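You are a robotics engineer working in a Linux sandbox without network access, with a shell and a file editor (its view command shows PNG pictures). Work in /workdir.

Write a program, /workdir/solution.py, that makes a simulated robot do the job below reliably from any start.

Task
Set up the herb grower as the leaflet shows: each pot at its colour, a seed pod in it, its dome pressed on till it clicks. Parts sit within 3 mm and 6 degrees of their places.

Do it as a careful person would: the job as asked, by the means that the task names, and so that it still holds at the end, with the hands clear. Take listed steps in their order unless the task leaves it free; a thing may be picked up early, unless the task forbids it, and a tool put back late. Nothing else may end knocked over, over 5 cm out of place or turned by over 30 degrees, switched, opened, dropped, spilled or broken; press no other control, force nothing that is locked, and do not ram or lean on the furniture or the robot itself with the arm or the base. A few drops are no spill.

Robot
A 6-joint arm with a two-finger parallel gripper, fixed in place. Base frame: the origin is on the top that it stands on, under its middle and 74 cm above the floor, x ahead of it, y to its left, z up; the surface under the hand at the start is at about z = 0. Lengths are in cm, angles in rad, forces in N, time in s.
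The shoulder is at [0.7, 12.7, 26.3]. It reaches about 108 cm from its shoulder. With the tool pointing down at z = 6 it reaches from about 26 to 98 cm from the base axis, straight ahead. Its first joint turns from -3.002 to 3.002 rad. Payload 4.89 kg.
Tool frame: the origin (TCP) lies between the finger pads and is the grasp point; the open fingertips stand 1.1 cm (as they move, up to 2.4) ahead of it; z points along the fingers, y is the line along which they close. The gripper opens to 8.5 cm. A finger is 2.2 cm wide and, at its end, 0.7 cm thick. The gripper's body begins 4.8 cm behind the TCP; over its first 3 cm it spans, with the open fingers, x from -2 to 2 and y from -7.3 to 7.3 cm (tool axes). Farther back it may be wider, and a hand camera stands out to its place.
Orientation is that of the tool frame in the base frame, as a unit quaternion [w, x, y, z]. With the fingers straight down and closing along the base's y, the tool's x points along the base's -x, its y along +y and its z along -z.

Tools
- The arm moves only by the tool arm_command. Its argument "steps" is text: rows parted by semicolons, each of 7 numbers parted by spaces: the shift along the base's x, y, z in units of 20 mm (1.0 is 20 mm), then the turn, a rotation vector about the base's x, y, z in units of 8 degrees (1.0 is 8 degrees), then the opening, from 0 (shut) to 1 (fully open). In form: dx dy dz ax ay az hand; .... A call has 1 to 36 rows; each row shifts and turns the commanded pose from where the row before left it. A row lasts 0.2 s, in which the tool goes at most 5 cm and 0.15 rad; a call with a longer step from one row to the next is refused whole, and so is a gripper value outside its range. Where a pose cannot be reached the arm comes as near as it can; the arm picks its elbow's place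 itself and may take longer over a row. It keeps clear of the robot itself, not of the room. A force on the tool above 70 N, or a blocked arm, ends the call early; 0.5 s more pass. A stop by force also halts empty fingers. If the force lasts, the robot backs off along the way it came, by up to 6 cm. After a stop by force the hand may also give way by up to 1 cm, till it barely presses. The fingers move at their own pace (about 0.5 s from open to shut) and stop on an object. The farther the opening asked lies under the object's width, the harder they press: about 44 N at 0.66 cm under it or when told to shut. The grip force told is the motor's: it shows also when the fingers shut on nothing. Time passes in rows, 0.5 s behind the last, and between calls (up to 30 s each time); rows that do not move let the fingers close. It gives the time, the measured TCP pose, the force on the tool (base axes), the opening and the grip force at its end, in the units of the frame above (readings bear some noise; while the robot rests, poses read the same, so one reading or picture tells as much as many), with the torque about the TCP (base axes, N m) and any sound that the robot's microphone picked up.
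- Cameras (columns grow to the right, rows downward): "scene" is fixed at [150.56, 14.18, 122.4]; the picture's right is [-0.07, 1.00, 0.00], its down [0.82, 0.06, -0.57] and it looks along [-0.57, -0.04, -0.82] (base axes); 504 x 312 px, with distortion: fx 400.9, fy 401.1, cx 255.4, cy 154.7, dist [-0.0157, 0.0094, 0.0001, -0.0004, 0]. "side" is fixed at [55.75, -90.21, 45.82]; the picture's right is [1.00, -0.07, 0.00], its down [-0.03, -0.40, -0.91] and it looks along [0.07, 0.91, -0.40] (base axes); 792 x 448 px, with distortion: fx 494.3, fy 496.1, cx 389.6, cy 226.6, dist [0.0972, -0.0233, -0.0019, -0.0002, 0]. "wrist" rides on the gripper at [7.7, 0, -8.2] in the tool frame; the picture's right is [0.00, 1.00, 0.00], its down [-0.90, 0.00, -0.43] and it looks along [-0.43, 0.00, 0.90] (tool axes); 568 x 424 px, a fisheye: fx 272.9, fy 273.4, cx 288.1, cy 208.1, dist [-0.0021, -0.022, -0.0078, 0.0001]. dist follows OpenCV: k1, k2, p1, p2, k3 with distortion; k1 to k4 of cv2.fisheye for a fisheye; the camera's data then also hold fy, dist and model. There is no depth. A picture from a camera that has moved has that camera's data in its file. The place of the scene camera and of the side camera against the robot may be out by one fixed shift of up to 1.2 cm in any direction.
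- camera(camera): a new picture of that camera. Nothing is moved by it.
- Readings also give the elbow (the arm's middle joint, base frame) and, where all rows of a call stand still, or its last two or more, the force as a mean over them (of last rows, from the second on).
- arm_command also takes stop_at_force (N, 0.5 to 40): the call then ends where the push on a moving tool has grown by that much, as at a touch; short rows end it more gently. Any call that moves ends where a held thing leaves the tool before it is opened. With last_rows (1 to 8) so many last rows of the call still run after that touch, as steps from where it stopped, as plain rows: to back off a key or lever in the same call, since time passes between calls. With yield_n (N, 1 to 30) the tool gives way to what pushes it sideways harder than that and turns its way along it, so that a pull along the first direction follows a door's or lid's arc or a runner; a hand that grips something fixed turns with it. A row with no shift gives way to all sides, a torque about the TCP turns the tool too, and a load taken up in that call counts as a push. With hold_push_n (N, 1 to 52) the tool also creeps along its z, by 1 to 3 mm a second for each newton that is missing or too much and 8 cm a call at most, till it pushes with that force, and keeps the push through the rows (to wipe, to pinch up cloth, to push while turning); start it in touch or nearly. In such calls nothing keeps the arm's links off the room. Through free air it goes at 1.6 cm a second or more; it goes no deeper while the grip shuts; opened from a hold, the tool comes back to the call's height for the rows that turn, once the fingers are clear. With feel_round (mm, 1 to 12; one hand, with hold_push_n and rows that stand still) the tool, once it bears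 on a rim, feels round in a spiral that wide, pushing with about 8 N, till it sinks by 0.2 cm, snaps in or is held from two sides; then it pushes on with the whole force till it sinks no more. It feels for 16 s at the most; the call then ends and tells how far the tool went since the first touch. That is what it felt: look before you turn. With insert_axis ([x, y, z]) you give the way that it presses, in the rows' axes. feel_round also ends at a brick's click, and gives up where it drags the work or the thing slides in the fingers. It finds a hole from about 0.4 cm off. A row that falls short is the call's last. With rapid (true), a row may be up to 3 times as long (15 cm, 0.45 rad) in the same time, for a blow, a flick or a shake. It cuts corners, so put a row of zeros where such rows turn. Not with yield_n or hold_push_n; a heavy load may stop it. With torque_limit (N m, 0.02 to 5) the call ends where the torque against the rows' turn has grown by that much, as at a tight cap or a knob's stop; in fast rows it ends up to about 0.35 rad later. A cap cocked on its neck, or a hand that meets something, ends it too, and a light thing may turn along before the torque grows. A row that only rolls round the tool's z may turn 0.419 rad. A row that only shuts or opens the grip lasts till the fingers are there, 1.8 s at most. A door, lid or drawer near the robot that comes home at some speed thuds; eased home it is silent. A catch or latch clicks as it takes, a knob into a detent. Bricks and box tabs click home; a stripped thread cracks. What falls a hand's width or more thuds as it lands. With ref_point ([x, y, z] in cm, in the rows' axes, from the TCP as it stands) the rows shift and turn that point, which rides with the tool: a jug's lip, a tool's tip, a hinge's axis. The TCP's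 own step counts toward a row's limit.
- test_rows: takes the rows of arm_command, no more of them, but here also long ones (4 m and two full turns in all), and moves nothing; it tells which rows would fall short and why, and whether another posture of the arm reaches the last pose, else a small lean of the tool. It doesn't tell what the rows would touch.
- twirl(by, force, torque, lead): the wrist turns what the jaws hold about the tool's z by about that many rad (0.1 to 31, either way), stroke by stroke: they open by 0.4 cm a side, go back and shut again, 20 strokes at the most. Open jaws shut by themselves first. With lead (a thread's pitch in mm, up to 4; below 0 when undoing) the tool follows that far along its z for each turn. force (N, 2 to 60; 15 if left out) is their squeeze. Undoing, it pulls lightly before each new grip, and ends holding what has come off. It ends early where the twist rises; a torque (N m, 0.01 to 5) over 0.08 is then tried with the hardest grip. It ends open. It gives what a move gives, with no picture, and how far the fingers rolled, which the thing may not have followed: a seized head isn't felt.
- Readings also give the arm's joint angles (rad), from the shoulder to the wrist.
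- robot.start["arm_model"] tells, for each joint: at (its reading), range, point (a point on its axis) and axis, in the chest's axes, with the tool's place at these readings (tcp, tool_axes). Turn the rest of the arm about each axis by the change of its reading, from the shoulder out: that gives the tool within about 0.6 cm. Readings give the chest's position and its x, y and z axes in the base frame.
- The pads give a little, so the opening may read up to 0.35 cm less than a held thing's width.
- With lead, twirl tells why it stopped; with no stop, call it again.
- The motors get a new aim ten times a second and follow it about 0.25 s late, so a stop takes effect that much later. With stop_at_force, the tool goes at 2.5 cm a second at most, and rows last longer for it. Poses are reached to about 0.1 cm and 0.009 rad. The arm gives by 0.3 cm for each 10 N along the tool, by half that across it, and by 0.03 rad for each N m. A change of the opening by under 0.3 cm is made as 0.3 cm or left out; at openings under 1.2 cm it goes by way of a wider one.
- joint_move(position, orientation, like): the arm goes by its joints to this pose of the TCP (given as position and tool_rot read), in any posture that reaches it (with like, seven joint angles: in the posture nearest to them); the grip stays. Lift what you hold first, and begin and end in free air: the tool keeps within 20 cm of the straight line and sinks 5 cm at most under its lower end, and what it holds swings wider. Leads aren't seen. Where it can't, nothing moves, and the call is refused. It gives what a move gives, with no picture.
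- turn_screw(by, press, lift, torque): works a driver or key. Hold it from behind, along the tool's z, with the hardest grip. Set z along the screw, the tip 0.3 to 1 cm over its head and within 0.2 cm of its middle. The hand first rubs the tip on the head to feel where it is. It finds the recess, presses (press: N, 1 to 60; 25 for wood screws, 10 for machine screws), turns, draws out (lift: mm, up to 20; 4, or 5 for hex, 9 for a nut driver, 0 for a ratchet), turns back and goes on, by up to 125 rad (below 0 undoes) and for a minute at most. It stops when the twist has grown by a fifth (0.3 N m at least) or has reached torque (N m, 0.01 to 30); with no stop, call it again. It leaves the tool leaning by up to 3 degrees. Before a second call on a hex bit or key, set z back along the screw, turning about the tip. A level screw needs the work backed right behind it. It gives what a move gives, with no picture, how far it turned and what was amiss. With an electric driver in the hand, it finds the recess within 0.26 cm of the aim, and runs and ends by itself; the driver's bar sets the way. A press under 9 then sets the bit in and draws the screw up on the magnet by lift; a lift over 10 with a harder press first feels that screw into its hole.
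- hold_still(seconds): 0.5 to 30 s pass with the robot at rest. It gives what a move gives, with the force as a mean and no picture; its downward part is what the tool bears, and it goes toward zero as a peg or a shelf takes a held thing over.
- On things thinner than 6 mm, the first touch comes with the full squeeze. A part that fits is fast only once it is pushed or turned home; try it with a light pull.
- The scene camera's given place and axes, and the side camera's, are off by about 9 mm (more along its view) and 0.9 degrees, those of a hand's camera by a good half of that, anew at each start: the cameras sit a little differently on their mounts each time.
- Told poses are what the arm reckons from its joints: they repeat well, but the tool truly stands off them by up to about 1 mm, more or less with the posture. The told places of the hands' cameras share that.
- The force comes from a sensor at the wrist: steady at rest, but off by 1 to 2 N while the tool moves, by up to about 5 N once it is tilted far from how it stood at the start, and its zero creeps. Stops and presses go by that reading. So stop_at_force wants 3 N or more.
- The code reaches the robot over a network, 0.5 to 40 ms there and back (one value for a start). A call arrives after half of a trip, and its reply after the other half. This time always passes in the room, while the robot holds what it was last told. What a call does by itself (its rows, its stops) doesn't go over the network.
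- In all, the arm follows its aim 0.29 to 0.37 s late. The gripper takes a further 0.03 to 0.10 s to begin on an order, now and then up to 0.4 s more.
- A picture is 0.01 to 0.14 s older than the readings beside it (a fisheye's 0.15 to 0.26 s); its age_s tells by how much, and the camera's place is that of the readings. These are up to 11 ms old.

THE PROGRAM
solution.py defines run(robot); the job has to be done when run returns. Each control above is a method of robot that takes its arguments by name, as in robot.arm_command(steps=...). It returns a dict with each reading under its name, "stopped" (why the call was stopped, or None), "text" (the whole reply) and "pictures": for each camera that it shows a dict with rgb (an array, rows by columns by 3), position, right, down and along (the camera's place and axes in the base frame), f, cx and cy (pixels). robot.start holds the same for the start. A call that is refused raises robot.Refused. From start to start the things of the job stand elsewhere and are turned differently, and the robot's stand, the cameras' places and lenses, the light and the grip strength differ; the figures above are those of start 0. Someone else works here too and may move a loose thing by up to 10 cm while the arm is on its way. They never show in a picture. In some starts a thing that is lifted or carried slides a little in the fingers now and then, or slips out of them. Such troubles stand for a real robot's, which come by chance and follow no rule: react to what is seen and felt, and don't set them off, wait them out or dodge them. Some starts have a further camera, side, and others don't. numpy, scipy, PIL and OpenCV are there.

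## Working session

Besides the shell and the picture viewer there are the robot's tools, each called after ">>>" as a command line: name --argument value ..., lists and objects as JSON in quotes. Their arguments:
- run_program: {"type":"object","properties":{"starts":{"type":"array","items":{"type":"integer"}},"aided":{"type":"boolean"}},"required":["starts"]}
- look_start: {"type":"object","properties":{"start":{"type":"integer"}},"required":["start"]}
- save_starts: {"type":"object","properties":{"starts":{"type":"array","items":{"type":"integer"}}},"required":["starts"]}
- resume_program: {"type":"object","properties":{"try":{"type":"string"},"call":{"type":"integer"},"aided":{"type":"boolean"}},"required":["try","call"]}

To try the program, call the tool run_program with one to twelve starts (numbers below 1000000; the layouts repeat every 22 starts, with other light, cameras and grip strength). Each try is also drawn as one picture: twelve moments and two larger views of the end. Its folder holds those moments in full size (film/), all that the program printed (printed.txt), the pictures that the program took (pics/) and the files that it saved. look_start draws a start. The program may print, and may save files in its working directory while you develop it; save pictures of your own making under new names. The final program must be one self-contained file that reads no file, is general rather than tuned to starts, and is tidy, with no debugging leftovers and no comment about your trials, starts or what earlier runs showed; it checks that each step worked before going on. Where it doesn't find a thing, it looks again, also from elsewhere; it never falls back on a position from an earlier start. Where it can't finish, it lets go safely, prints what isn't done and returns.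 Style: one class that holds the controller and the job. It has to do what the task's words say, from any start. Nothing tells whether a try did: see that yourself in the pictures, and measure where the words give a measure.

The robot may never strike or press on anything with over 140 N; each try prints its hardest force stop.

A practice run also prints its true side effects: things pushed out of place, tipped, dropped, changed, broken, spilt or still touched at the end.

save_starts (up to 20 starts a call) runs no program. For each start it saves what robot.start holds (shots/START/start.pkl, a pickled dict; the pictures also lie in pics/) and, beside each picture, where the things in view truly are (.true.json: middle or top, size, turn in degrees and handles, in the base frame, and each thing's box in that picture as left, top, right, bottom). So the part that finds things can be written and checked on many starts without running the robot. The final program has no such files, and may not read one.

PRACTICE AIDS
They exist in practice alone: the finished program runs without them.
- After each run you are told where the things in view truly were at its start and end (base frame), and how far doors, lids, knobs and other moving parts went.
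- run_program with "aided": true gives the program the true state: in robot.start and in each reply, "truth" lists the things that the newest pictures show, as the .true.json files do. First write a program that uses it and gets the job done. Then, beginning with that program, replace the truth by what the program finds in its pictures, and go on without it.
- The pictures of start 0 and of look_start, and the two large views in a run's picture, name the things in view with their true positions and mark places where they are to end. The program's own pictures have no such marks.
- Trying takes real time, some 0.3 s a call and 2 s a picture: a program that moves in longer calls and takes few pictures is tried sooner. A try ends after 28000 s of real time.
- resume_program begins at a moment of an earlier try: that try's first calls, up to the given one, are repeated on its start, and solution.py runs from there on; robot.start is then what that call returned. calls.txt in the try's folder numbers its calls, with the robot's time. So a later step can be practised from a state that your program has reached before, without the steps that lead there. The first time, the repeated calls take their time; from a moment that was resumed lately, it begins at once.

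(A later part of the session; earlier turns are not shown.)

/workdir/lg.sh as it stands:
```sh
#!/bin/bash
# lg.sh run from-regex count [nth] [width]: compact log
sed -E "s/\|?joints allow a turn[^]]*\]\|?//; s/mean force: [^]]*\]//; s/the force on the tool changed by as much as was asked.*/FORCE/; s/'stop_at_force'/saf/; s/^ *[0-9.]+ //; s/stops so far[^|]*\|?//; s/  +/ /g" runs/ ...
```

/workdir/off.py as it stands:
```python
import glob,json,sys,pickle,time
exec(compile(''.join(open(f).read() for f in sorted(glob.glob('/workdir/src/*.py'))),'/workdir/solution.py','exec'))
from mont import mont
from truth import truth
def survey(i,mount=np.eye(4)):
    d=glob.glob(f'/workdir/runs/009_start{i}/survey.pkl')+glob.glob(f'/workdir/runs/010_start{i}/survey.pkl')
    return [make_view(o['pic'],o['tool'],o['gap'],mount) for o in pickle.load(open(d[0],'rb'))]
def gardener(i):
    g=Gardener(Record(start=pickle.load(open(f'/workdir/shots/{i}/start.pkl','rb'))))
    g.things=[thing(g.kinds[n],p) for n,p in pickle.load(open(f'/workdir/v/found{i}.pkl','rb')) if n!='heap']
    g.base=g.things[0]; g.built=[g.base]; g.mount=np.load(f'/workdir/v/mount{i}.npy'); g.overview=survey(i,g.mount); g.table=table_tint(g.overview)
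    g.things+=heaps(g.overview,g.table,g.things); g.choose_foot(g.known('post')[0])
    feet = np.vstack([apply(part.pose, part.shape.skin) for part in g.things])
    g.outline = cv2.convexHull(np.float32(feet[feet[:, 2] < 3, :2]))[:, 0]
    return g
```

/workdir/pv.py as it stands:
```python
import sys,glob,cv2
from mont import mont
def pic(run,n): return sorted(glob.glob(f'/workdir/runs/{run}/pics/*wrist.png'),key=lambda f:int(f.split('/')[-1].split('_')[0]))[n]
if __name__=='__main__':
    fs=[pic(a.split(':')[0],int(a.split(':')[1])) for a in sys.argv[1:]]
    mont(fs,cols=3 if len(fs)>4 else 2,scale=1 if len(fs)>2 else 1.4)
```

>>> run_program --starts '[330,332,333,335,336,337,339,342,345,348]' --aided true

```text
start 330: the program ran to its end; ended at 2334 s after 1500 calls; force stops 0; side effects: herb lamp is still touched; picture: runs/021_start330/film.png
truly, at the start (base frame, cm): herb grower base middle [56.3, 8.7, 3.5], turned 45.0 degrees; bamboo deck middle [86.7, 20.3, 2.0], turned 138.0 degrees; water gauge middle [90.1, 43.9, 5.4], turned -132.0 degrees; green net pot middle [48.1, -15.5, 3.4], turned -135.0 degrees; peat seed pod middle [44.1, -20.0, 3.5], turned -52.0 degrees; purple net pot middle [67.8, -22.2, 2.1], turned 133.0 degrees; peat seed pod middle [56.2, -34.8, 3.5], turned 124.0 degrees; yellow net pot middle [42.6, -6.6, 3.4], turned 10.0 degrees; peat seed pod middle [20.4, -5.6, 2.7], turned 6.0 degrees; red net pot middle [53.7, -21.2, 3.4], turned -135.0 degrees; peat seed pod middle [51.6, -29.1, 3.5], turned 86.0 degrees; lamp post middle [103.7, 31.4, 2.4], turned 48.0 degrees; grow lamp middle [94.5, 28.8, 3.4], turned -42.0 degrees; seedling dome middle [38.9, -26.3, 2.5], turned -47.0 degrees;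 seedling dome middle [45.3, -40.9, 2.5], turned -175.0 degrees; seedling dome middle [31.5, -20.4, 2.5], turned 51.0 degrees
truly, at the end (base frame, cm): herb grower base middle [56.3, 8.7, 3.5], turned 45.0 degrees; bamboo deck middle [57.5, 7.7, 6.6], turned 45.0 degrees; water gauge middle [66.6, 15.9, 6.6], turned 122.0 degrees; green net pot middle [49.5, 0.8, 6.0], turned 93.0 degrees; peat seed pod middle [53.3, -0.3, 8.4], turned -2.0 degrees; purple net pot middle [53.6, 5.0, 6.0], turned -102.0 degrees; peat seed pod middle [49.4, 0.7, 6.5], turned 179.0 degrees; yellow net pot middle [57.6, 9.2, 8.8], turned -33.0 degrees; peat seed pod middle [62.3, 13.6, 6.5], turned 159.0 degrees; red net pot middle [62.2, 13.6, 6.0], turned -124.0 degrees; peat seed pod middle [53.8, 5.1, 6.5], turned 152.0 degrees; lamp post middle [53.1, 11.9, 13.5], turned 135.0 degrees; grow lamp middle [54.9, 10.2, 25.3], turned -135.0 degrees; seedling dome middle [49.5, 0.8, 9.0], turned -62.0 degrees; seedling dome middle [53.6, 5.0, 9.0], turned -86.0 degrees; seedling dome middle [62.2, 13.6, 9.0], turned 38.0 degrees
FAILED yellow pot no yellow pot was found
in picture
    return make_view(self.robot.camera(camera="wrist")["pictures"]["wrist"], self.tool, self.gap, self.mount)
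                     ~~~~~~~~~~~~~~~~~^^^^^^^^^^^^^^^^
  File "solution.py", line 1562, in call
    if _state['call'] > _state.get('limit', 1300): raise KeyError('call limit')
                                                   ^^^^^^^^^^^^^^^^^^^^^^^^^^^^
KeyError: 'call limit'

start 332: the program ran to its end; ended at 1150 s after 763 calls; force stops 0; side effects: none; picture: runs/021_start332/film.png
truly, at the start (base frame, cm): herb grower base middle [48.8, 2.1, 3.5], turned 45.0 degrees; bamboo deck middle [79.1, 14.1, 2.0], turned 136.0 degrees; water gauge middle [83.0, 37.6, 5.4], turned -134.0 degrees; green net pot middle [40.2, -20.4, 3.4], turned -125.0 degrees; peat seed pod middle [35.5, -26.7, 3.5], turned 65.0 degrees; purple net pot middle [62.5, -17.6, 2.6], turned -116.0 degrees; peat seed pod middle [51.1, -40.4, 3.5], turned -44.0 degrees; yellow net pot middle [36.1, -14.1, 3.4], turned -172.0 degrees; peat seed pod middle [28.9, -20.7, 3.5], turned 61.0 degrees; red net pot middle [44.6, -29.9, 3.4], turned 130.0 degrees; peat seed pod middle [39.6, -34.4, 3.5], turned -135.0 degrees; lamp post middle [96.3, 24.9, 2.4], turned 46.0 degrees; grow lamp middle [87.1, 22.4, 3.4], turned -44.0 degrees; seedling dome middle [27.9, -34.6, 2.5], turned -135.0 degrees; seedling dome middle [41.8, -44.9, 2.5], turned 98.0 degrees; seedling dome middle [22.3, -29.0, 2.5], turned -135.0 degrees
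truly, at the end (base frame, cm): herb grower base middle [48.8, 2.1, 3.5], turned 45.0 degrees; bamboo deck middle [50.0, 1.1, 6.6], turned 45.0 degrees; water gauge middle [83.8, 38.5, 6.4], turned -118.0 degrees; green net pot middle [41.3, -5.6, 8.3], turned -99.0 degrees; peat seed pod middle [53.5, -22.6, 1.4], turned 38.0 degrees; purple net pot middle [46.3, -1.5, 6.0], turned -134.0 degrees; peat seed pod middle [46.4, -1.5, 6.5], turned 33.0 degrees; yellow net pot middle [41.8, -15.0, 2.1], turned -142.0 degrees; peat seed pod middle [28.9, -20.7, 3.5], turned 61.0 degrees; red net pot middle [54.7, 7.0, 6.0], turned -75.0 degrees; peat seed pod middle [54.5, 6.9, 6.5], turned -120.0 degrees; lamp post middle [93.4, 13.8, 3.9], turned 64.0 degrees; grow lamp middle [87.1, 22.4, 3.4], turned -44.0 degrees; seedling dome middle [47.1, -16.3, 1.7], turned -124.0 degrees; seedling dome middle [54.7, 7.0, 9.0], turned -155.0 degrees; seedling dome middle [22.3, -29.0, 2.5], turned -135.0 degrees
FAILED gauge no gauge was found
FAILED green pot no green pot was found
FAILED yellow pot no yellow pot was found
FAILED post no post was found

start 333: the program ran to its end; ended at 1522 s after 1009 calls; force stops 0; side effects: none; picture: runs/021_start333/film.png
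truly, at the start (base frame, cm): herb grower base middle [49.7, 2.1, 3.5], turned 148.0 degrees; bamboo deck middle [80.4, 12.8, 2.0], turned 141.0 degrees; water gauge middle [82.3, 36.6, 5.4], turned -129.0 degrees; green net pot middle [41.0, -22.6, 3.4], turned -135.0 degrees; peat seed pod middle [33.9, -25.7, 3.5], turned 77.0 degrees; purple net pot middle [52.9, -37.9, 3.4], turned -140.0 degrees; peat seed pod middle [46.3, -40.0, 3.5], turned -135.0 degrees; yellow net pot middle [35.4, -17.0, 3.4], turned -135.0 degrees; peat seed pod middle [24.4, -21.7, 3.5], turned -22.0 degrees; red net pot middle [47.1, -31.4, 3.4], turned -174.0 degrees; peat seed pod middle [40.7, -34.3, 3.5], turned -135.0 degrees; lamp post middle [96.7, 24.9, 2.4], turned 51.0 degrees; grow lamp middle [87.7, 21.8, 3.4], turned -39.0 degrees; seedling dome middle [29.0, -34.6, 2.5], turned -135.0 degrees; seedling dome middle [43.1, -45.8, 2.5], turned -78.0 degrees; seedling dome middle [23.3, -29.0, 2.5], turned -135.0 degrees
truly, at the end (base frame, cm): herb grower base middle [49.7, 2.1, 3.5], turned 148.0 degrees; bamboo deck middle [53.0, 1.9, 7.0], turned -32.0 degrees; water gauge middle [77.3, 34.5, 1.9], turned -84.0 degrees; green net pot middle [59.3, -2.0, 8.9], turned -124.0 degrees; peat seed pod middle [48.7, 3.6, 6.8], turned 97.0 degrees; purple net pot middle [53.9, 0.4, 6.5], turned -168.0 degrees; peat seed pod middle [53.0, -22.9, 1.4], turned -32.0 degrees; yellow net pot middle [48.8, 3.6, 6.3], turned 43.0 degrees; peat seed pod middle [24.4, -21.7, 3.5], turned -22.0 degrees; red net pot middle [40.0, 9.6, 8.6], turned -131.0 degrees; peat seed pod middle [53.7, 0.3, 7.0], turned -92.0 degrees; lamp post middle [92.4, 17.3, 3.9], turned 46.0 degrees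; grow lamp middle [87.6, 21.7, 3.4], turned -39.0 degrees; seedling dome middle [53.8, 0.4, 9.6], turned -47.0 degrees; seedling dome middle [48.7, 3.6, 9.3], turned -88.0 degrees; seedling dome middle [23.3, -29.0, 2.5], turned -135.0 degrees
FAILED gauge the gauge could not be fitted
FAILED green pot no green pot was found
FAILED red pot no red pot was found
FAILED dome the dome could not be fitted
FAILED post no post was found

start 335: the program ran to its end; ended at 1187 s after 768 calls; force stops 0; side effects: none; picture: runs/021_start335/film.png
truly, at the start (base frame, cm): herb grower base middle [53.3, 4.7, 3.5], turned 41.0 degrees; bamboo deck middle [84.5, 13.6, 2.0], turned 150.0 degrees; water gauge middle [82.6, 37.4, 5.4], turned -120.0 degrees; green net pot middle [44.5, -19.1, 3.4], turned -135.0 degrees; peat seed pod middle [35.4, -24.5, 3.5], turned -37.0 degrees; purple net pot middle [56.5, -18.3, 2.6], turned 139.0 degrees; peat seed pod middle [51.9, -33.1, 3.5], turned -134.0 degrees; yellow net pot middle [40.1, -10.4, 3.4], turned 156.0 degrees; peat seed pod middle [24.9, -9.9, 2.7], turned -159.0 degrees; red net pot middle [50.2, -24.7, 3.4], turned -135.0 degrees; peat seed pod middle [44.2, -30.8, 3.5], turned -135.0 degrees; lamp post middle [98.6, 28.2, 2.4], turned 60.0 degrees; grow lamp middle [90.2, 23.6, 3.4], turned -30.0 degrees; seedling dome middle [31.3, -32.3, 2.5], turned 69.0 degrees; seedling dome middle [49.9, -44.8, 2.2], turned 62.0 degrees; seedling dome middle [26.0, -26.2, 2.5], turned -64.0 degrees
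truly, at the end (base frame, cm): herb grower base middle [53.3, 4.8, 3.5], turned 42.0 degrees; bamboo deck middle [54.2, 3.7, 6.6], turned 42.0 degrees; water gauge middle [105.4, 30.1, 1.1], turned 89.0 degrees; green net pot middle [55.4, -19.4, 2.1], turned -52.0 degrees; peat seed pod middle [35.4, -24.5, 3.5], turned -37.0 degrees; purple net pot middle [50.3, 1.2, 6.0], turned 161.0 degrees; peat seed pod middle [52.6, -11.9, 1.4], turned -149.0 degrees; yellow net pot middle [45.5, -6.6, 9.6], turned 149.0 degrees; peat seed pod middle [24.9, -9.9, 2.7], turned -159.0 degrees; red net pot middle [65.3, -13.6, 2.1], turned -24.0 degrees; peat seed pod middle [50.2, 1.1, 6.5], turned -124.0 degrees; lamp post middle [50.4, 8.1, 13.5], turned -138.0 degrees; grow lamp middle [52.6, 5.7, 22.2], turned 42.0 degrees; seedling dome middle [31.3, -32.3, 2.5], turned 69.0 degrees; seedling dome middle [42.7, -40.5, 2.5], turned 50.0 degrees; seedling dome middle [26.0, -26.2, 2.5], turned -64.0 degrees
FAILED gauge the gauge could not be fitted
FAILED green pot no green pot was found
FAILED yellow pot no yellow pot was found
FAILED red pot no red pot was found

start 336: the program ran to its end; ended at 190 s after 124 calls; force stops 0; side effects: none; picture: runs/021_start336/film.png
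truly, at the start (base frame, cm): herb grower base middle [58.0, 8.3, 3.5], turned 43.0 degrees; bamboo deck middle [81.9, 19.7, 2.0], turned 133.0 degrees; water gauge middle [87.1, 43.0, 5.4], turned -137.0 degrees; green net pot middle [48.1, -15.6, 3.4], turned -135.0 degrees; peat seed pod middle [42.1, -21.6, 3.5], turned -135.0 degrees; purple net pot middle [62.2, -15.2, 2.6], turned 114.0 degrees; peat seed pod middle [56.5, -39.3, 2.7], turned -44.0 degrees; yellow net pot middle [42.0, -10.9, 3.4], turned -34.0 degrees; peat seed pod middle [36.4, -15.9, 3.5], turned -135.0 degrees; red net pot middle [55.9, -22.6, 3.4], turned 134.0 degrees; peat seed pod middle [44.1, -27.3, 3.5], turned 145.0 degrees; lamp post middle [99.7, 29.5, 2.4], turned 43.0 degrees; grow lamp middle [90.3, 27.6, 3.4], turned -47.0 degrees; seedling dome middle [36.1, -27.6, 2.5], turned -135.0 degrees; seedling dome middle [48.9, -36.2, 2.5], turned 59.0 degrees; seedling dome middle [31.3, -19.2, 2.5], turned -42.0 degrees
truly, at the end (base frame, cm): herb grower base middle [58.0, 8.3, 3.5], turned 43.0 degrees; bamboo deck middle [67.4, 10.2, 7.4], turned 69.0 degrees; water gauge middle [87.1, 43.0, 5.4], turned -137.0 degrees; green net pot middle [48.1, -15.6, 3.4], turned -135.0 degrees; peat seed pod middle [42.1, -21.6, 3.5], turned -135.0 degrees; purple net pot middle [62.2, -15.2, 2.6], turned 114.0 degrees; peat seed pod middle [56.5, -39.3, 2.7], turned -44.0 degrees; yellow net pot middle [42.0, -10.9, 3.4], turned -34.0 degrees; peat seed pod middle [36.4, -15.9, 3.5], turned -135.0 degrees; red net pot middle [55.9, -22.6, 3.4], turned 134.0 degrees; peat seed pod middle [44.1, -27.3, 3.5], turned 145.0 degrees; lamp post middle [99.7, 29.5, 2.4], turned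 43.0 degrees; grow lamp middle [90.3, 27.6, 3.4], turned -47.0 degrees; seedling dome middle [36.1, -27.6, 2.5], turned -135.0 degrees; seedling dome middle [48.9, -36.2, 2.5], turned 59.0 degrees; seedling dome middle [31.3, -19.2, 2.5], turned -42.0 degrees
FAILED deck no deck was found
 "solution.py", line 1614, in _inst
    return _install(self, name, support, place)
  File "solution.py", line 1586, in outer
    r = inner(self, *a, **k)
  File "solution.py", line 1497, in install
    if self.held or self.fetch(step):
                    ~~~~~~~~~~^^^^^^
  File "solution.py", line 1466, in fetch
    raise RuntimeError(f"no {step.name} was found")
RuntimeError: no deck was found

start 337: the program ran to its end; ended at 1236 s after 802 calls; force stops 0; side effects: herb post on the floor; picture: runs/021_start337/film.png
truly, at the start (base frame, cm): herb grower base middle [55.5, 9.0, 3.5], turned 51.0 degrees; bamboo deck middle [87.1, 22.1, 2.0], turned 129.0 degrees; water gauge middle [93.7, 45.0, 5.4], turned -141.0 degrees; green net pot middle [48.1, -15.5, 3.4], turned -135.0 degrees; peat seed pod middle [40.2, -21.3, 3.5], turned 169.0 degrees; purple net pot middle [63.0, -28.2, 3.4], turned -29.0 degrees; peat seed pod middle [60.0, -36.6, 2.7], turned 41.0 degrees; yellow net pot middle [42.3, -5.5, 3.4], turned 41.0 degrees; peat seed pod middle [38.5, -12.2, 3.5], turned -173.0 degrees; red net pot middle [53.7, -21.2, 3.4], turned -135.0 degrees; peat seed pod middle [48.7, -24.0, 3.5], turned 45.0 degrees; lamp post middle [105.5, 30.7, 2.4], turned 39.0 degrees; grow lamp middle [96.0, 29.4, 3.4], turned -51.0 degrees; seedling dome middle [36.1, -27.6, 2.5], turned -135.0 degrees; seedling dome middle [42.1, -51.1, 1.7], turned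 128.0 degrees; seedling dome middle [30.4, -21.9, 2.5], turned -135.0 degrees
truly, at the end (base frame, cm): herb grower base middle [55.5, 9.0, 3.5], turned 51.0 degrees; bamboo deck middle [56.6, 8.1, 6.6], turned 51.0 degrees; water gauge middle [64.6, 24.6, 1.1], turned -123.0 degrees; green net pot middle [61.6, 2.4, 2.1], turned -38.0 degrees; peat seed pod middle [38.3, -16.7, 2.2], turned -160.0 degrees; purple net pot middle [53.1, 5.0, 6.0], turned 97.0 degrees; peat seed pod middle [67.5, 4.2, 1.4], turned -1.0 degrees; yellow net pot middle [56.8, 9.8, 6.0], turned -34.0 degrees; peat seed pod middle [60.6, 14.4, 6.5], turned -45.0 degrees; red net pot middle [60.7, 14.4, 6.0], turned -115.0 degrees; peat seed pod middle [53.0, 4.9, 6.5], turned 111.0 degrees; lamp post middle [120.0, 5.0, -73.2], turned -56.0 degrees; grow lamp middle [96.0, 29.4, 3.4], turned -51.0 degrees; seedling dome middle [60.7, 14.4, 9.0], turned -124.0 degrees; seedling dome middle [42.1, -51.1, 1.7], turned 128.0 degrees; seedling dome middle [30.4, -21.9, 2.5], turned -135.0 degrees
FAILED gauge no gauge was found
FAILED green pot the green pot could not be fitted
FAILED yellow pot no yellow pot was found
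FAILED post no post was found

start 339: the program ran to its end; ended at 1645 s after 1035 calls; force stops 1, the hardest at 106 N; side effects: none; picture: runs/021_start339/film.png
truly, at the start (base frame, cm): herb grower base middle [51.7, 12.3, 3.5], turned -122.0 degrees; bamboo deck middle [88.0, 17.5, 2.0], turned 138.0 degrees; water gauge middle [91.3, 41.1, 5.4], turned -132.0 degrees; green net pot middle [48.1, -15.6, 3.4], turned -135.0 degrees; peat seed pod middle [41.5, -23.3, 3.5], turned 153.0 degrees; purple net pot middle [61.7, -27.2, 3.4], turned 171.0 degrees; peat seed pod middle [53.4, -32.9, 3.5], turned -135.0 degrees; yellow net pot middle [38.9, -13.4, 3.4], turned 170.0 degrees; peat seed pod middle [25.6, -1.0, 2.7], turned -175.0 degrees; red net pot middle [53.7, -21.2, 3.4], turned -135.0 degrees; peat seed pod middle [47.7, -27.2, 3.5], turned -135.0 degrees; lamp post middle [105.0, 28.7, 2.4], turned 48.0 degrees; grow lamp middle [95.8, 26.0, 3.4], turned -42.0 degrees; seedling dome middle [36.1, -27.6, 2.5], turned -135.0 degrees; seedling dome middle [32.4, -37.3, 1.7], turned 55.0 degrees; seedling dome middle [31.9, -18.6, 2.5], turned -15.0 degrees
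truly, at the end (base frame, cm): herb grower base middle [51.7, 12.3, 3.5], turned -122.0 degrees; bamboo deck middle [50.3, 13.2, 6.6], turned -122.0 degrees; water gauge middle [43.2, 3.3, 6.6], turned -121.0 degrees; green net pot middle [56.6, 21.8, 6.0], turned -98.0 degrees; peat seed pod middle [31.8, -4.2, 1.4], turned 8.0 degrees; purple net pot middle [53.5, 16.7, 6.0], turned -128.0 degrees; peat seed pod middle [53.5, 16.6, 6.5], turned -75.0 degrees; yellow net pot middle [45.7, 13.3, 8.8], turned 38.0 degrees; peat seed pod middle [25.4, -0.8, 2.7], turned -178.0 degrees; red net pot middle [46.0, 6.6, 8.6], turned 113.0 degrees; peat seed pod middle [56.5, 21.9, 6.5], turned -61.0 degrees; lamp post middle [55.4, 10.0, 13.5], turned -32.0 degrees; grow lamp middle [52.6, 11.7, 22.2], turned -122.0 degrees; seedling dome middle [56.6, 21.8, 9.0], turned -136.0 degrees; seedling dome middle [53.5, 16.7, 9.0], turned 94.0 degrees; seedling dome middle [31.9, -18.6, 2.5], turned -15.0 degrees
FAILED yellow pot no yellow pot was found
FAILED red pot no red pot was found

start 342: the program ran to its end; ended at 1385 s after 885 calls; force stops 0; side effects: none; picture: runs/021_start342/film.png
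truly, at the start (base frame, cm): herb grower base middle [49.0, -0.1, 3.5], turned 42.0 degrees; bamboo deck middle [79.6, 11.4, 2.0], turned 133.0 degrees; water gauge middle [84.8, 34.7, 5.4], turned -137.0 degrees; green net pot middle [40.3, -23.8, 3.4], turned 27.0 degrees; peat seed pod middle [36.3, -30.8, 3.5], turned 87.0 degrees; purple net pot middle [62.4, -23.5, 2.6], turned 95.0 degrees; peat seed pod middle [46.3, -39.9, 3.5], turned -135.0 degrees; yellow net pot middle [35.4, -17.0, 3.4], turned -135.0 degrees; peat seed pod middle [27.0, -21.5, 3.5], turned -175.0 degrees; red net pot middle [49.1, -31.2, 3.4], turned -41.0 degrees; peat seed pod middle [40.7, -34.3, 3.5], turned -135.0 degrees; lamp post middle [97.4, 21.2, 2.4], turned 43.0 degrees; grow lamp middle [88.0, 19.3, 3.4], turned -47.0 degrees; seedling dome middle [29.0, -34.6, 2.5], turned -135.0 degrees; seedling dome middle [45.5, -50.3, 2.1], turned 85.0 degrees; seedling dome middle [23.3, -29.0, 2.5], turned -135.0 degrees
truly, at the end (base frame, cm): herb grower base middle [49.0, -0.1, 3.5], turned 42.0 degrees; bamboo deck middle [50.1, -1.2, 6.6], turned 42.0 degrees; water gauge middle [71.9, 35.4, 1.1], turned -72.0 degrees; green net pot middle [41.1, -7.4, 8.3], turned 37.0 degrees; peat seed pod middle [51.5, -22.8, 1.4], turned 99.0 degrees; purple net pot middle [46.1, -3.6, 6.0], turned 71.0 degrees; peat seed pod middle [54.8, 4.4, 6.5], turned -3.0 degrees; yellow net pot middle [42.2, -12.5, 9.1], turned -107.0 degrees; peat seed pod middle [13.3, -24.8, 1.4], turned 134.0 degrees; red net pot middle [54.9, 4.5, 6.0], turned 12.0 degrees; peat seed pod middle [45.9, -3.7, 6.5], turned -64.0 degrees; lamp post middle [46.1, 3.2, 13.5], turned 132.0 degrees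; grow lamp middle [48.3, 0.8, 22.2], turned 42.0 degrees; seedling dome middle [54.9, 4.5, 9.0], turned -20.0 degrees; seedling dome middle [46.1, -3.6, 9.0], turned 46.0 degrees; seedling dome middle [23.3, -29.0, 2.5], turned -135.0 degrees
FAILED gauge no gauge was found
FAILED green pot no green pot was found
FAILED yellow pot no yellow pot was found

start 345: the program ran to its end; ended at 1559 s after 946 calls; force stops 0; side effects: herb post on the floor; picture: runs/021_start345/film.png
truly, at the start (base frame, cm): herb grower base middle [54.1, 4.8, 3.5], turned 41.0 degrees; bamboo deck middle [82.4, 14.2, 2.0], turned 131.0 degrees; water gauge middle [88.4, 37.3, 5.4], turned -139.0 degrees; green net pot middle [44.6, -19.1, 3.4], turned -135.0 degrees; peat seed pod middle [35.4, -25.0, 3.5], turned -58.0 degrees; purple net pot middle [53.9, -17.0, 2.6], turned -27.0 degrees; peat seed pod middle [59.0, -38.8, 2.7], turned -94.0 degrees; yellow net pot middle [38.9, -13.4, 3.4], turned -135.0 degrees; peat seed pod middle [32.9, -19.4, 3.5], turned -135.0 degrees; red net pot middle [50.2, -24.7, 3.4], turned -135.0 degrees; peat seed pod middle [42.9, -33.9, 3.5], turned 11.0 degrees; lamp post middle [100.5, 23.3, 2.4], turned 41.0 degrees; grow lamp middle [91.1, 21.8, 3.4], turned -49.0 degrees; seedling dome middle [32.5, -31.1, 2.5], turned -135.0 degrees; seedling dome middle [42.9, -45.7, 2.5], turned 75.0 degrees; seedling dome middle [26.9, -25.5, 2.5], turned -135.0 degrees
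truly, at the end (base frame, cm): herb grower base middle [54.1, 4.8, 3.5], turned 41.0 degrees; bamboo deck middle [55.1, 3.7, 6.6], turned 42.0 degrees; water gauge middle [64.8, 11.1, 6.6], turned -4.0 degrees; green net pot middle [49.9, -14.0, 2.1], turned 158.0 degrees; peat seed pod middle [51.0, 1.3, 6.5], turned -43.0 degrees; purple net pot middle [51.1, 1.3, 6.0], turned 6.0 degrees; peat seed pod middle [64.3, 20.3, 1.4], turned 168.0 degrees; yellow net pot middle [55.7, 5.2, 6.0], turned -38.0 degrees; peat seed pod middle [60.1, 9.1, 6.5], turned -47.0 degrees; red net pot middle [60.1, 9.2, 6.0], turned -138.0 degrees; peat seed pod middle [55.7, 5.1, 6.5], turned 108.0 degrees; lamp post middle [133.9, -19.9, -73.2], turned -92.0 degrees; grow lamp middle [88.3, 20.0, 3.6], turned -49.0 degrees; seedling dome middle [55.7, 5.2, 9.0], turned -37.0 degrees; seedling dome middle [51.1, 1.3, 9.0], turned 171.0 degrees; seedling dome middle [60.1, 9.2, 9.0], turned -40.0 degrees
FAILED green pot the green pot could not be fitted
FAILED post the post could not be fitted

start 348: the program ran to its end; ended at 1849 s after 1130 calls; force stops 0; side effects: herb dome on the floor; picture: runs/021_start348/film.png
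truly, at the start (base frame, cm): herb grower base middle [55.3, 8.9, 3.5], turned 47.0 degrees; bamboo deck middle [86.0, 20.4, 2.0], turned 122.0 degrees; water gauge middle [95.5, 42.3, 5.4], turned -148.0 degrees; green net pot middle [48.1, -15.6, 3.4], turned -135.0 degrees; peat seed pod middle [42.1, -21.6, 3.5], turned -135.0 degrees; purple net pot middle [69.9, -13.0, 2.6], turned -16.0 degrees; peat seed pod middle [56.8, -38.5, 2.7], turned -169.0 degrees; yellow net pot middle [42.4, -9.9, 3.4], turned -135.0 degrees; peat seed pod middle [36.8, -13.9, 3.5], turned 8.0 degrees; red net pot middle [52.9, -22.5, 3.4], turned 141.0 degrees; peat seed pod middle [47.7, -27.2, 3.5], turned -135.0 degrees; lamp post middle [105.3, 26.6, 2.4], turned 32.0 degrees; grow lamp middle [95.8, 26.5, 3.4], turned -58.0 degrees; seedling dome middle [36.1, -27.6, 2.5], turned -135.0 degrees; seedling dome middle [50.0, -41.8, 2.5], turned -15.0 degrees; seedling dome middle [29.9, -18.9, 2.5], turned 135.0 degrees
truly, at the end (base frame, cm): herb grower base middle [55.3, 8.9, 3.5], turned 47.0 degrees; bamboo deck middle [56.4, 7.9, 6.6], turned 48.0 degrees; water gauge middle [69.7, 21.6, 1.1], turned -124.0 degrees; green net pot middle [48.8, 0.7, 6.0], turned 62.0 degrees; peat seed pod middle [52.9, 5.1, 6.5], turned -149.0 degrees; purple net pot middle [52.8, 5.1, 6.0], turned 25.0 degrees; peat seed pod middle [48.8, 0.9, 6.5], turned -109.0 degrees; yellow net pot middle [56.9, 9.6, 6.0], turned -43.0 degrees; peat seed pod middle [56.9, 9.6, 6.5], turned 79.0 degrees; red net pot middle [60.8, 14.1, 6.0], turned -167.0 degrees; peat seed pod middle [60.8, 14.1, 6.5], turned 18.0 degrees; lamp post middle [52.1, 11.9, 13.5], turned -43.0 degrees; grow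 lamp middle [54.6, 9.7, 22.2], turned 47.0 degrees; seedling dome middle [78.4, -34.0, -72.3], turned -140.0 degrees; seedling dome middle [50.9, -3.6, 8.7], turned 66.0 degrees; seedling dome middle [52.8, 5.1, 9.0], turned 112.0 degrees
FAILED gauge the gauge could not be fitted
FAILED dome no dome was found
FAILED dome no dome was found
```

```bash
cd /workdir; for s in 330 332 333 335 336 337 339 342 345 348; do echo "== $s"; grep -E "DROP|FAILED|>> install" runs/021_start$s/log.txt | sed -E 's/^ *[0-9.]+ //; s/>> install ([a-z]+( pot)?).*/[\1]/; s/DROP [a-z]+( pot)? /D /; s/bottom/b/; s/FAILED.*/FAIL/' | sed -E 's/^c[0-9]+ //' | tr '\n' ' '; echo; done; cat st.py crop.py
```

```text
== 330
[deck] D 22 of 44 b 12.38 [gauge] D 1 of 28 b 7.98 D 22 of 41 b 11.60 [green pot] D 9 of 19 b 10.53 [purple pot] D 16 of 42 b 8.27 [yellow pot] D 15 of 26 b 11.99 FAIL [red pot] D 14 of 33 b 10.09 [pod] D 1 of 15 b 8.52 [pod] D 14 of 29 b 13.09 [pod] D 10 of 41 b 7.68 [dome] D 10 of 34 b 6.90 [dome] D 26 of 47 b 13.61 [dome] D 26 of 49 b 13.42 [post] D 4 of 41 b 7.80 D 11 of 46 b 7.65 [lamp] D 25 of 51 b 23.30 D 3 of 45 b 12.64 
== 332
[deck] D 22 of 44 b 12.46 [gauge] D 1 of 27 b 8.13 FAIL [green pot] D 14 of 25 b 11.97 FAIL [purple pot] D 10 of 23 b 11.14 [yellow pot] D 9 of 23 b 11.97 FAIL [red pot] D 22 of 40 b 11.79 [pod] D 11 of 27 b 10.57 [pod] D 1 of 27 b 8.52 [dome] D 20 of 39 b 12.62 [dome] D 10 of 42 b 8.63 [post] D 11 of 37 b 8.32 FAIL 
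== 333
[deck] D 18 of 34 b 12.08 [gauge] D 1 of 36 b 7.87 FAIL [green pot] D 17 of 30 b 11.98 FAIL [purple pot] D 16 of 36 b 10.80 [yellow pot] D 10 of 25 b 9.34 [red pot] D 24 of 42 b 12.35 FAIL [pod] D 16 of 38 b 9.77 [pod] D 1 of 24 b 8.53 [dome] D 23 of 45 b 11.56 FAIL [dome] D 10 of 42 b 12.87 [post] D 12 of 37 b 13.35 FAIL 
== 335
[deck] D 24 of 50 b 11.78 [gauge] D 1 of 24 b 8.00 FAIL [green pot] D 12 of 20 b 11.93 FAIL [purple pot] D 10 of 22 b 10.70 [yellow pot] D 9 of 23 b 12.17 FAIL [red pot] D 20 of 37 b 11.27 FAIL [pod] D 13 of 32 b 9.88 [dome] D 2 of 32 b 8.07 [post] D 25 of 55 b 8.44 D 5 of 19 b 7.75 [lamp] D 12 of 42 b 10.87 D 23 of 41 b 28.48 
== 336
[deck] D 22 of 43 b 11.93 FAIL 
== 337
[deck] D 21 of 40 b 12.23 [gauge] D 1 of 30 b 8.08 D 22 of 42 b 11.38 FAIL [green pot] D 9 of 19 b 10.51 FAIL [purple pot] D 12 of 32 b 7.99 [yellow pot] D 15 of 26 b 11.95 FAIL [red pot] D 14 of 33 b 10.62 [pod] D 1 of 22 b 8.56 [pod] D 25 of 50 b 10.67 [dome] D 9 of 35 b 7.45 [dome] D 12 of 42 b 6.99 [post] D 28 of 68 b 7.70 FAIL 
== 339
[deck] D 24 of 49 b 12.98 [gauge] D 1 of 44 b 7.64 D 27 of 54 b 8.34 [green pot] D 16 of 36 b 10.82 [purple pot] D 15 of 40 b 7.80 [yellow pot] D 19 of 33 b 11.99 FAIL [red pot] D 12 of 28 b 10.83 FAIL [pod] D 2 of 35 b 8.43 [pod] D 23 of 48 b 10.63 [dome] D 10 of 50 b 7.63 [dome] D 12 of 45 b 7.62 [post] D 28 of 63 b 7.48 D 15 of 25 b 4.76 [lamp] D 4 of 37 b 7.70 D 11 of 40 b 14.60 
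== 342
[deck] D 22 of 43 b 12.28 [gauge] D 1 of 28 b 8.05 FAIL [green pot] D 12 of 20 b 11.94 FAIL [purple pot] D 11 of 25 b 11.34 [yellow pot] D 9 of 23 b 11.92 FAIL [red pot] D 20 of 37 b 11.28 [pod] D 11 of 27 b 10.56 [pod] D 1 of 32 b 6.77 [dome] D 22 of 43 b 13.19 [dome] D 10 of 38 b 7.60 [post] D 11 of 37 b 7.23 D 21 of 33 b 2.97 [lamp] D 26 of 53 b 21.53 D 3 of 21 b 13.18 
== 345
[deck] D 22 of 43 b 12.28 [gauge] D 1 of 26 b 7.99 D 27 of 63 b 7.80 [green pot] D 10 of 22 b 10.54 FAIL [purple pot] D 8 of 20 b 10.59 [yellow pot] D 17 of 30 b 12.01 [red pot] D 14 of 33 b 10.05 [pod] D 1 of 28 b 8.41 [pod] D 23 of 45 b 10.81 [pod] D 8 of 34 b 10.13 [dome] D 10 of 34 b 7.59 [dome] D 28 of 55 b 13.60 [dome] D 26 of 51 b 11.44 [post] D 4 of 45 b 7.93 D 11 of 46 b 7.55 FAIL 
== 348
[deck] D 21 of 39 b 12.18 [gauge] D 1 of 29 b 8.28 D 24 of 44 b 11.47 FAIL [green pot] D 9 of 19 b 10.52 [purple pot] D 9 of 23 b 8.11 [yellow pot] D 24 of 45 b 12.31 [red pot] D 15 of 35 b 10.56 [pod] D 1 of 20 b 8.53 [pod] D 17 of 36 b 12.62 [pod] D 7 of 27 b 9.62 [pod] D 12 of 41 b 7.26 [dome] D 27 of 48 b 13.61 [dome] D 22 of 40 b 14.54 [dome] D 4 of 38 b 7.20 FAIL [dome] FAIL [post] D 11 of 44 b 7.32 D 25 of 51 b 7.75 [lamp] D 3 of 39 b 5.36 D 27 of 55 b 21.05 
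"""state(run,n): an offline Gardener as it stood at picture n of a logged run"""
from t10 import *
def state(run,n,S=None):
    S=S or load(run); s=S[n]; i=int(run.split('start')[1])%22
    g=Gardener(Record(start=pickle.load(open(f'/workdir/shots/{i}/start.pkl','rb'))))
    st=[x for x in pickle.load(open(f'runs/{run}/steps.pkl','rb')) if x and x['call']<=s['call']][-1]
    g.mount,g.table,g.outline,g.tool,g.gap=st['mount'],st['table'],st['outline'],s['tool'],s['gap']
    g.things=[thing(g.kinds[m],P) for m,P in s['things'] if m!='heap']; g.base=g.things[0]
    B=[st['things'][j] for j in st['built']]
    g.built=[t for t in g.things if any(m==t.kind.name and np.linalg.norm((P-t.pose)[:3,3])<1 for m,P,_ in B)]
    g.overview=[view(run,dict(S[k],mount=g.mount)) for k in sorted(S)[:13]]; g.things+=heaps(g.overview,g.table,g.things)
    return g
def step_for(g,name):
    kn=lambda n:[t for t in g.built if t.kind.name.endswith(n)]
    sup,place={'deck':lambda:(g.base,(0,-1.5,6.2)),'gauge':lambda:(kn('deck')[0],(*GAUGE_HOLE,.8-4.95)),'pot':lambda:(kn('deck')[0],(*DECK_HOLES[len(kn('pot'))],.8-3.58)),
      'pod':lambda:(kn('pot')[len(kn('pod'))],(0,0,.38)),'dome':lambda:(kn('pot')[len(kn('dome'))],(0,0,3.9)),'post':lambda:(g.base,(*SOCKET,3.5)),'lamp':lambda:(kn('post')[0],(0,-3.1,17))}[name.split()[-1]]()
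    item=g.kinds[name]; rim=np.array(place)+(LAMP_CAP+(item.depth,) if name=='lamp' else item.depth*Z)
    return Record(name=name,support=sup,place=pose(place),rim=rim)
"""crop.py RUN:n:name ... : zoom on the true place(s) of a kind in a picture (nearest to the picture's middle, or :k for the k-th)"""
from t10 import *
ims=[]
for a in sys.argv[1:]:
    run,n,name,*k=a.split(':'); s=load(run)[int(n)]; v=view(run,s)
    ts=[t for t in s['truth'] if t['name'].startswith(KEY.get(name,name))]
    ts.sort(key=lambda t:(-(t['tilt']>30 and name!='post'),np.linalg.norm(pixels(v,np.array([t['centre']],float))[0]-v.centre)))
    t=ts[int(k[0]) if k else 0]; c=np.array(t['centre'],float); p=pixels(v,c[None])[0]
    r=int(273*(K[name if name in K else name+' pot'].shape.reach*.7+2)/np.linalg.norm(c-v.eye[:3,3]))
    im=cv2.getRectSubPix(v.rgb[...,::-1].copy(),(2*r,2*r),tuple(map(float,p))); im=cv2.resize(im,(300,300),interpolation=cv2.INTER_CUBIC)
    cv2.putText(im,f"{n} t{t['tilt']} z{c[2]}",(3,14),0,.5,(0,0,255)); ims.append(im)
save(ims,4)
```

```bash
cd /workdir && cat t10.py | head -40; for s in 333 335 348; do echo "=== $s"; ./lg.sh 021_start$s '>> install gauge' 400 1 150 | awk '/>> install/&&NR>1{exit} {print}' | grep -v "^c[0-9]* \. \|note" | head -24; done
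```

```text
from ov import *
KEY={'base': 'herb', 'deck': 'bamboo', 'gauge': 'water', 'lamp': 'grow l', 'post': 'lamp post', 'pod': 'peat', 'dome': 'seedling'}
def truth(name,P,T):
    key=KEY.get(name,name.split()[0]+' '); c=centre_of(K[name].shape,P)
    ts=[t for t in T if t['name'].startswith(key)]
    if not ts: return None
    t=min(ts,key=lambda t:np.linalg.norm(c-t['centre']))
    return t if np.linalg.norm(c-t['centre'])<2.5 else None
def cases(runs):
    for run in runs:
        S=load(run); prev=None
        for n in sorted(S):
            s=S[n]
            if s['held']:
                if prev is None or prev[0]!=s['held'][0]: first=s['held'][1]; k=0
                prev=s['held']; k+=1
                yield run,n,s,first,k
            else: prev=None
if __name__=='__main__':
  for run,n,s,first,k in cases(sys.argv[1:]):
    if k>2: continue
    name=s['held'][0]; P=s['tool']@first; t=truth(name,P,s['truth'])
    if t and k==2:
        v=view(run,s); e=centre_of(K[name].shape,P)-t['centre']
        print(run[4:],n,name[:6].ljust(6),'prior err tool',np.round(e@s['tool'][:3,:3],2),'tilt',t['tilt'],round(np.degrees(angle_between(P[:3,2],Z)),1),'lean',round(np.degrees(angle_between(s['tool'][:3,2],-Z))),'score %.2f'%agreement(K[name].shape,P,[v]), 'gap',s['gap'])
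=== 333
c170 >> install gauge deck<50.45 3.36 6.20 tilt0.0 yaw148.2> (12.20,-0.80,-4.15)
c170 >> take plan(gauge<82.36 36.59 0.81 tilt1.0 yaw-0.0> c-2.38 lean0 <82.21 36.57 9.46 tilt179.0 yaw-165.0>)
c173 track gauge<82.39 36.58 0.80 tilt0.5 yaw-0.0> (pic36) -> True TRUE[82.3, 36.6, 5.4] y-129.0 t0 err[0.05 -0.02 -0.00]
c176 track gauge<82.39 36.62 0.80 tilt0.8 yaw-0.0> (pic36,pic37) -> True TRUE[82.3, 36.6, 5.4] y-129.0 t0 err[0.04 -0.01 -0.00]
c180 DROP gauge 1 of 36 bottom 7.87
c181 insert -> False 
c183 >> lose gauge<81.25 34.25 7.86 tilt0.8 yaw14.0>
c183 >> search gauge [81.18 34.23 12.46]
c192 add gauge (pic38,pic39,pic40) -> True 
c192 search -> None 
c192 lose -> None 
c192 >> lose gauge<81.73 30.67 1.36 tilt83.3 yaw-175.0>
c192 >> search gauge [77.18 30.22 1.90]
c201 add gauge (pic41,pic42,pic43) -> True 
c201 search -> None 
c201 lose -> None 
c201 >> lose gauge<81.74 30.82 1.35 tilt84.3 yaw-171.4>
c201 >> search gauge [77.21 30.19 1.81]
c210 add gauge (pic44,pic45,pic46) -> True 
c210 search -> None 
c210 lose -> None 
c210 >> lose gauge<81.73 30.77 1.41 tilt84.4 yaw-171.6>
c210 >> search gauge [77.19 30.19 1.86]
c219 add gauge (pic47,pic48,pic49) -> True 
=== 335
c117 >> install gauge deck<54.16 3.65 6.20 tilt0.0 yaw41.8> (12.20,-0.80,-4.15)
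c117 >> take plan(gauge<82.54 37.37 0.85 tilt1.0 yaw-0.0> c-2.38 lean0 <82.40 37.30 9.49 tilt179.0 yaw-165.0>)
c120 track gauge<82.58 37.31 0.80 tilt0.6 yaw-0.0> (pic34) -> True TRUE[82.6, 37.3, 5.4] y-120.0 t0 err[-0.07 0.01 -0.00]
c123 track gauge<82.58 37.33 0.80 tilt0.7 yaw-0.0> (pic34,pic35) -> True TRUE[82.6, 37.3, 5.4] y-120.0 t0 err[-0.08 0.03 -0.00]
c127 DROP gauge 1 of 24 bottom 8.00
c128 insert -> False 
c130 >> lose gauge<81.95 34.32 8.00 tilt0.8 yaw12.9>
c130 >> search gauge [81.89 34.30 12.60]
c139 add gauge (pic36,pic37,pic38) -> True 
c139 search -> None 
c139 lose -> None 
c139 >> lose gauge<101.13 29.95 1.04 tilt86.7 yaw0.2>
c139 >> search gauge [105.72 30.06 1.31]
c148 add gauge (pic39,pic40,pic41) -> True 
c148 search -> None 
c148 lose -> None 
c148 >> lose gauge<101.44 29.85 0.87 tilt85.3 yaw1.4>
c148 >> search gauge [106.02 30.05 1.25]
c157 add gauge (pic42,pic43,pic44) -> True 
c157 search -> None 
c157 lose -> None 
c157 >> lose gauge<101.24 29.85 0.86 tilt86.1 yaw1.2>
c157 >> search gauge [105.82 30.05 1.17]
c166 add gauge (pic45,pic46,pic47) -> True 
=== 348
c86 >> install gauge deck<56.39 7.87 6.20 tilt0.0 yaw47.7> (12.20,-0.80,-4.15)
c86 >> take plan(gauge<95.45 42.29 0.84 tilt1.5 yaw-0.0> c-1.31 lean-30 <94.73 41.79 9.69 tilt148.5 yaw-150.3>)
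c89 track gauge<95.42 42.35 0.80 tilt0.6 yaw-0.0> (pic24) -> True TRUE[95.5, 42.3, 5.4] y-148.0 t0 err[-0.04 0.02 0.00]
c92 track gauge<95.45 42.37 0.80 tilt0.4 yaw-0.0> (pic24,pic25) -> True TRUE[95.5, 42.3, 5.4] y-148.0 t0 err[-0.02 0.05 -0.00]
c96 DROP gauge 1 of 29 bottom 8.28
c97 insert -> False 
c99 >> lose gauge<93.70 38.25 8.31 tilt0.7 yaw26.4>
c99 >> search gauge [93.75 38.23 12.90]
c108 add gauge (pic26,pic27,pic28) -> True 
c108 search -> None 
c108 lose -> None 
c108 >> take plan(gauge<95.44 42.28 0.85 tilt1.1 yaw-0.0> c-1.32 lean-30 <94.96 42.10 9.72 tilt150.9 yaw-149.7>)
c111 track gauge<95.47 42.38 0.80 tilt0.9 yaw-0.0> (pic29) -> True TRUE[95.5, 42.3, 5.4] y175.0 t0 err[0.03 0.11 0.00]
c114 track gauge<95.47 42.37 0.80 tilt0.7 yaw-0.0> (pic29,pic30) -> True TRUE[95.5, 42.3, 5.4] y175.0 t0 err[0.02 0.09 -0.00]
c118 DROP gauge 24 of 44 bottom 11.47
c119 insert -> False 
c121 >> lose gauge<67.06 16.89 11.51 tilt0.1 yaw32.6>
c121 >> search gauge [67.06 16.88 16.11]
c130 add gauge (pic31,pic32,pic33) -> True 
c130 search -> None 
c130 lose -> None 
c130 >> lose gauge<73.39 19.01 0.83 tilt87.6 yaw142.9>
c130 >> search gauge [69.63 21.65 1.03]
c139 add gauge (pic34,pic35,pic36) -> True 
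```

```bash
cd /workdir && cat ov.py; python3 crop.py 021_start333:38:gauge 021_start335:36:gauge 021_start348:31:gauge 021_start332:$(grep -A3 "search gauge" runs/021_start332/log.txt >/dev/null; grep -m1 "add gauge.*False" runs/021_start332/log.txt | grep -o "pic[0-9]*" | head -1 | cut -c4-):gauge; for s in 332 337 342; do grep "add gauge.*False" runs/021_start$s/log.txt | head -3; done
```

```text
"""overlay helper on logged runs"""
from off import *
import numpy as np, cv2
from pv import pic
K=kit()
def load(run): return {s['n']:s for s in pickle.load(open(f'/workdir/runs/{run}/shots.pkl','rb'))}
def view(run,s):
    rgb=cv2.imread(pic(run,s['n']))[...,::-1]; T=s['told']
    v=make_view(dict(rgb=rgb,position=T[:3,3],right=T[:3,0],down=T[:3,1],along=T[:3,2],f=s['focal'][0],fy=s['focal'][1],cx=s['centre'][0],cy=s['centre'][1],dist=s['dist']),s['tool'],s['gap'],s['mount']); v.n=s['n']; return v
def draw(v,items,box=None,k=3):
    im=cv2.resize(v.rgb[...,::-1],None,fx=k,fy=k,interpolation=cv2.INTER_CUBIC)
    for shape,P,c in items:
        e=visible_edges(v,shape,P)
        for p in pixels(v,apply(P,e[:,:3])): cv2.circle(im,(int((p[0]+.5)*k),int((p[1]+.5)*k)),1,c,-1)
    if box: im=im[box[1]*k:box[3]*k,box[0]*k:box[2]*k]
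    return im
def save(ims,cols=3,f='/workdir/v/a.png'):
    h=max(i.shape[0] for i in ims); w=max(i.shape[1] for i in ims); rows=-(-len(ims)//cols); o=np.zeros((rows*h,min(cols,len(ims))*w,3),np.uint8)
    for j,i in enumerate(ims): o[j//cols*h:j//cols*h+i.shape[0],j%cols*w:j%cols*w+i.shape[1]]=i
    cv2.imwrite(f,o)
if __name__=='__main__':
    ims=[]
    for a in sys.argv[1:]:
        run,n=a.split(':'); S=load(run); s=S[int(n)]; v=view(run,s); nx=S.get(int(n)+1,s)
        items=[(K[m].shape,P,(0,255,0)) for m,P in nx['things'] if m in('deck','base')]
        h=nx['held'] or s['held']
        if h: items.append((K[h[0]].shape,s['tool']@h[1],(0,0,255)))
        ims.append(draw(v,items,(200,120,380,360)))
    save(ims)
 189.5 c108    add gauge (pic26,pic27,pic28) -> False 
 225.2 c139    add gauge (pic29,pic30,pic31,pic32,..10) -> False 
 263.2 c170    add gauge (pic39,pic40,pic41,pic42,..10) -> False 
 229.6 c130    add gauge (pic31,pic32,pic33) -> False 
 264.3 c161    add gauge (pic34,pic35,pic36,pic37,..10) -> False 
 302.3 c192    add gauge (pic44,pic45,pic46,pic47,..10) -> False 
 189.8 c108    add gauge (pic26,pic27,pic28) -> False 
 225.9 c139    add gauge (pic29,pic30,pic31,pic32,..10) -> False 
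 264.7 c170    add gauge (pic39,pic40,pic41,pic42,..10) -> False 
```

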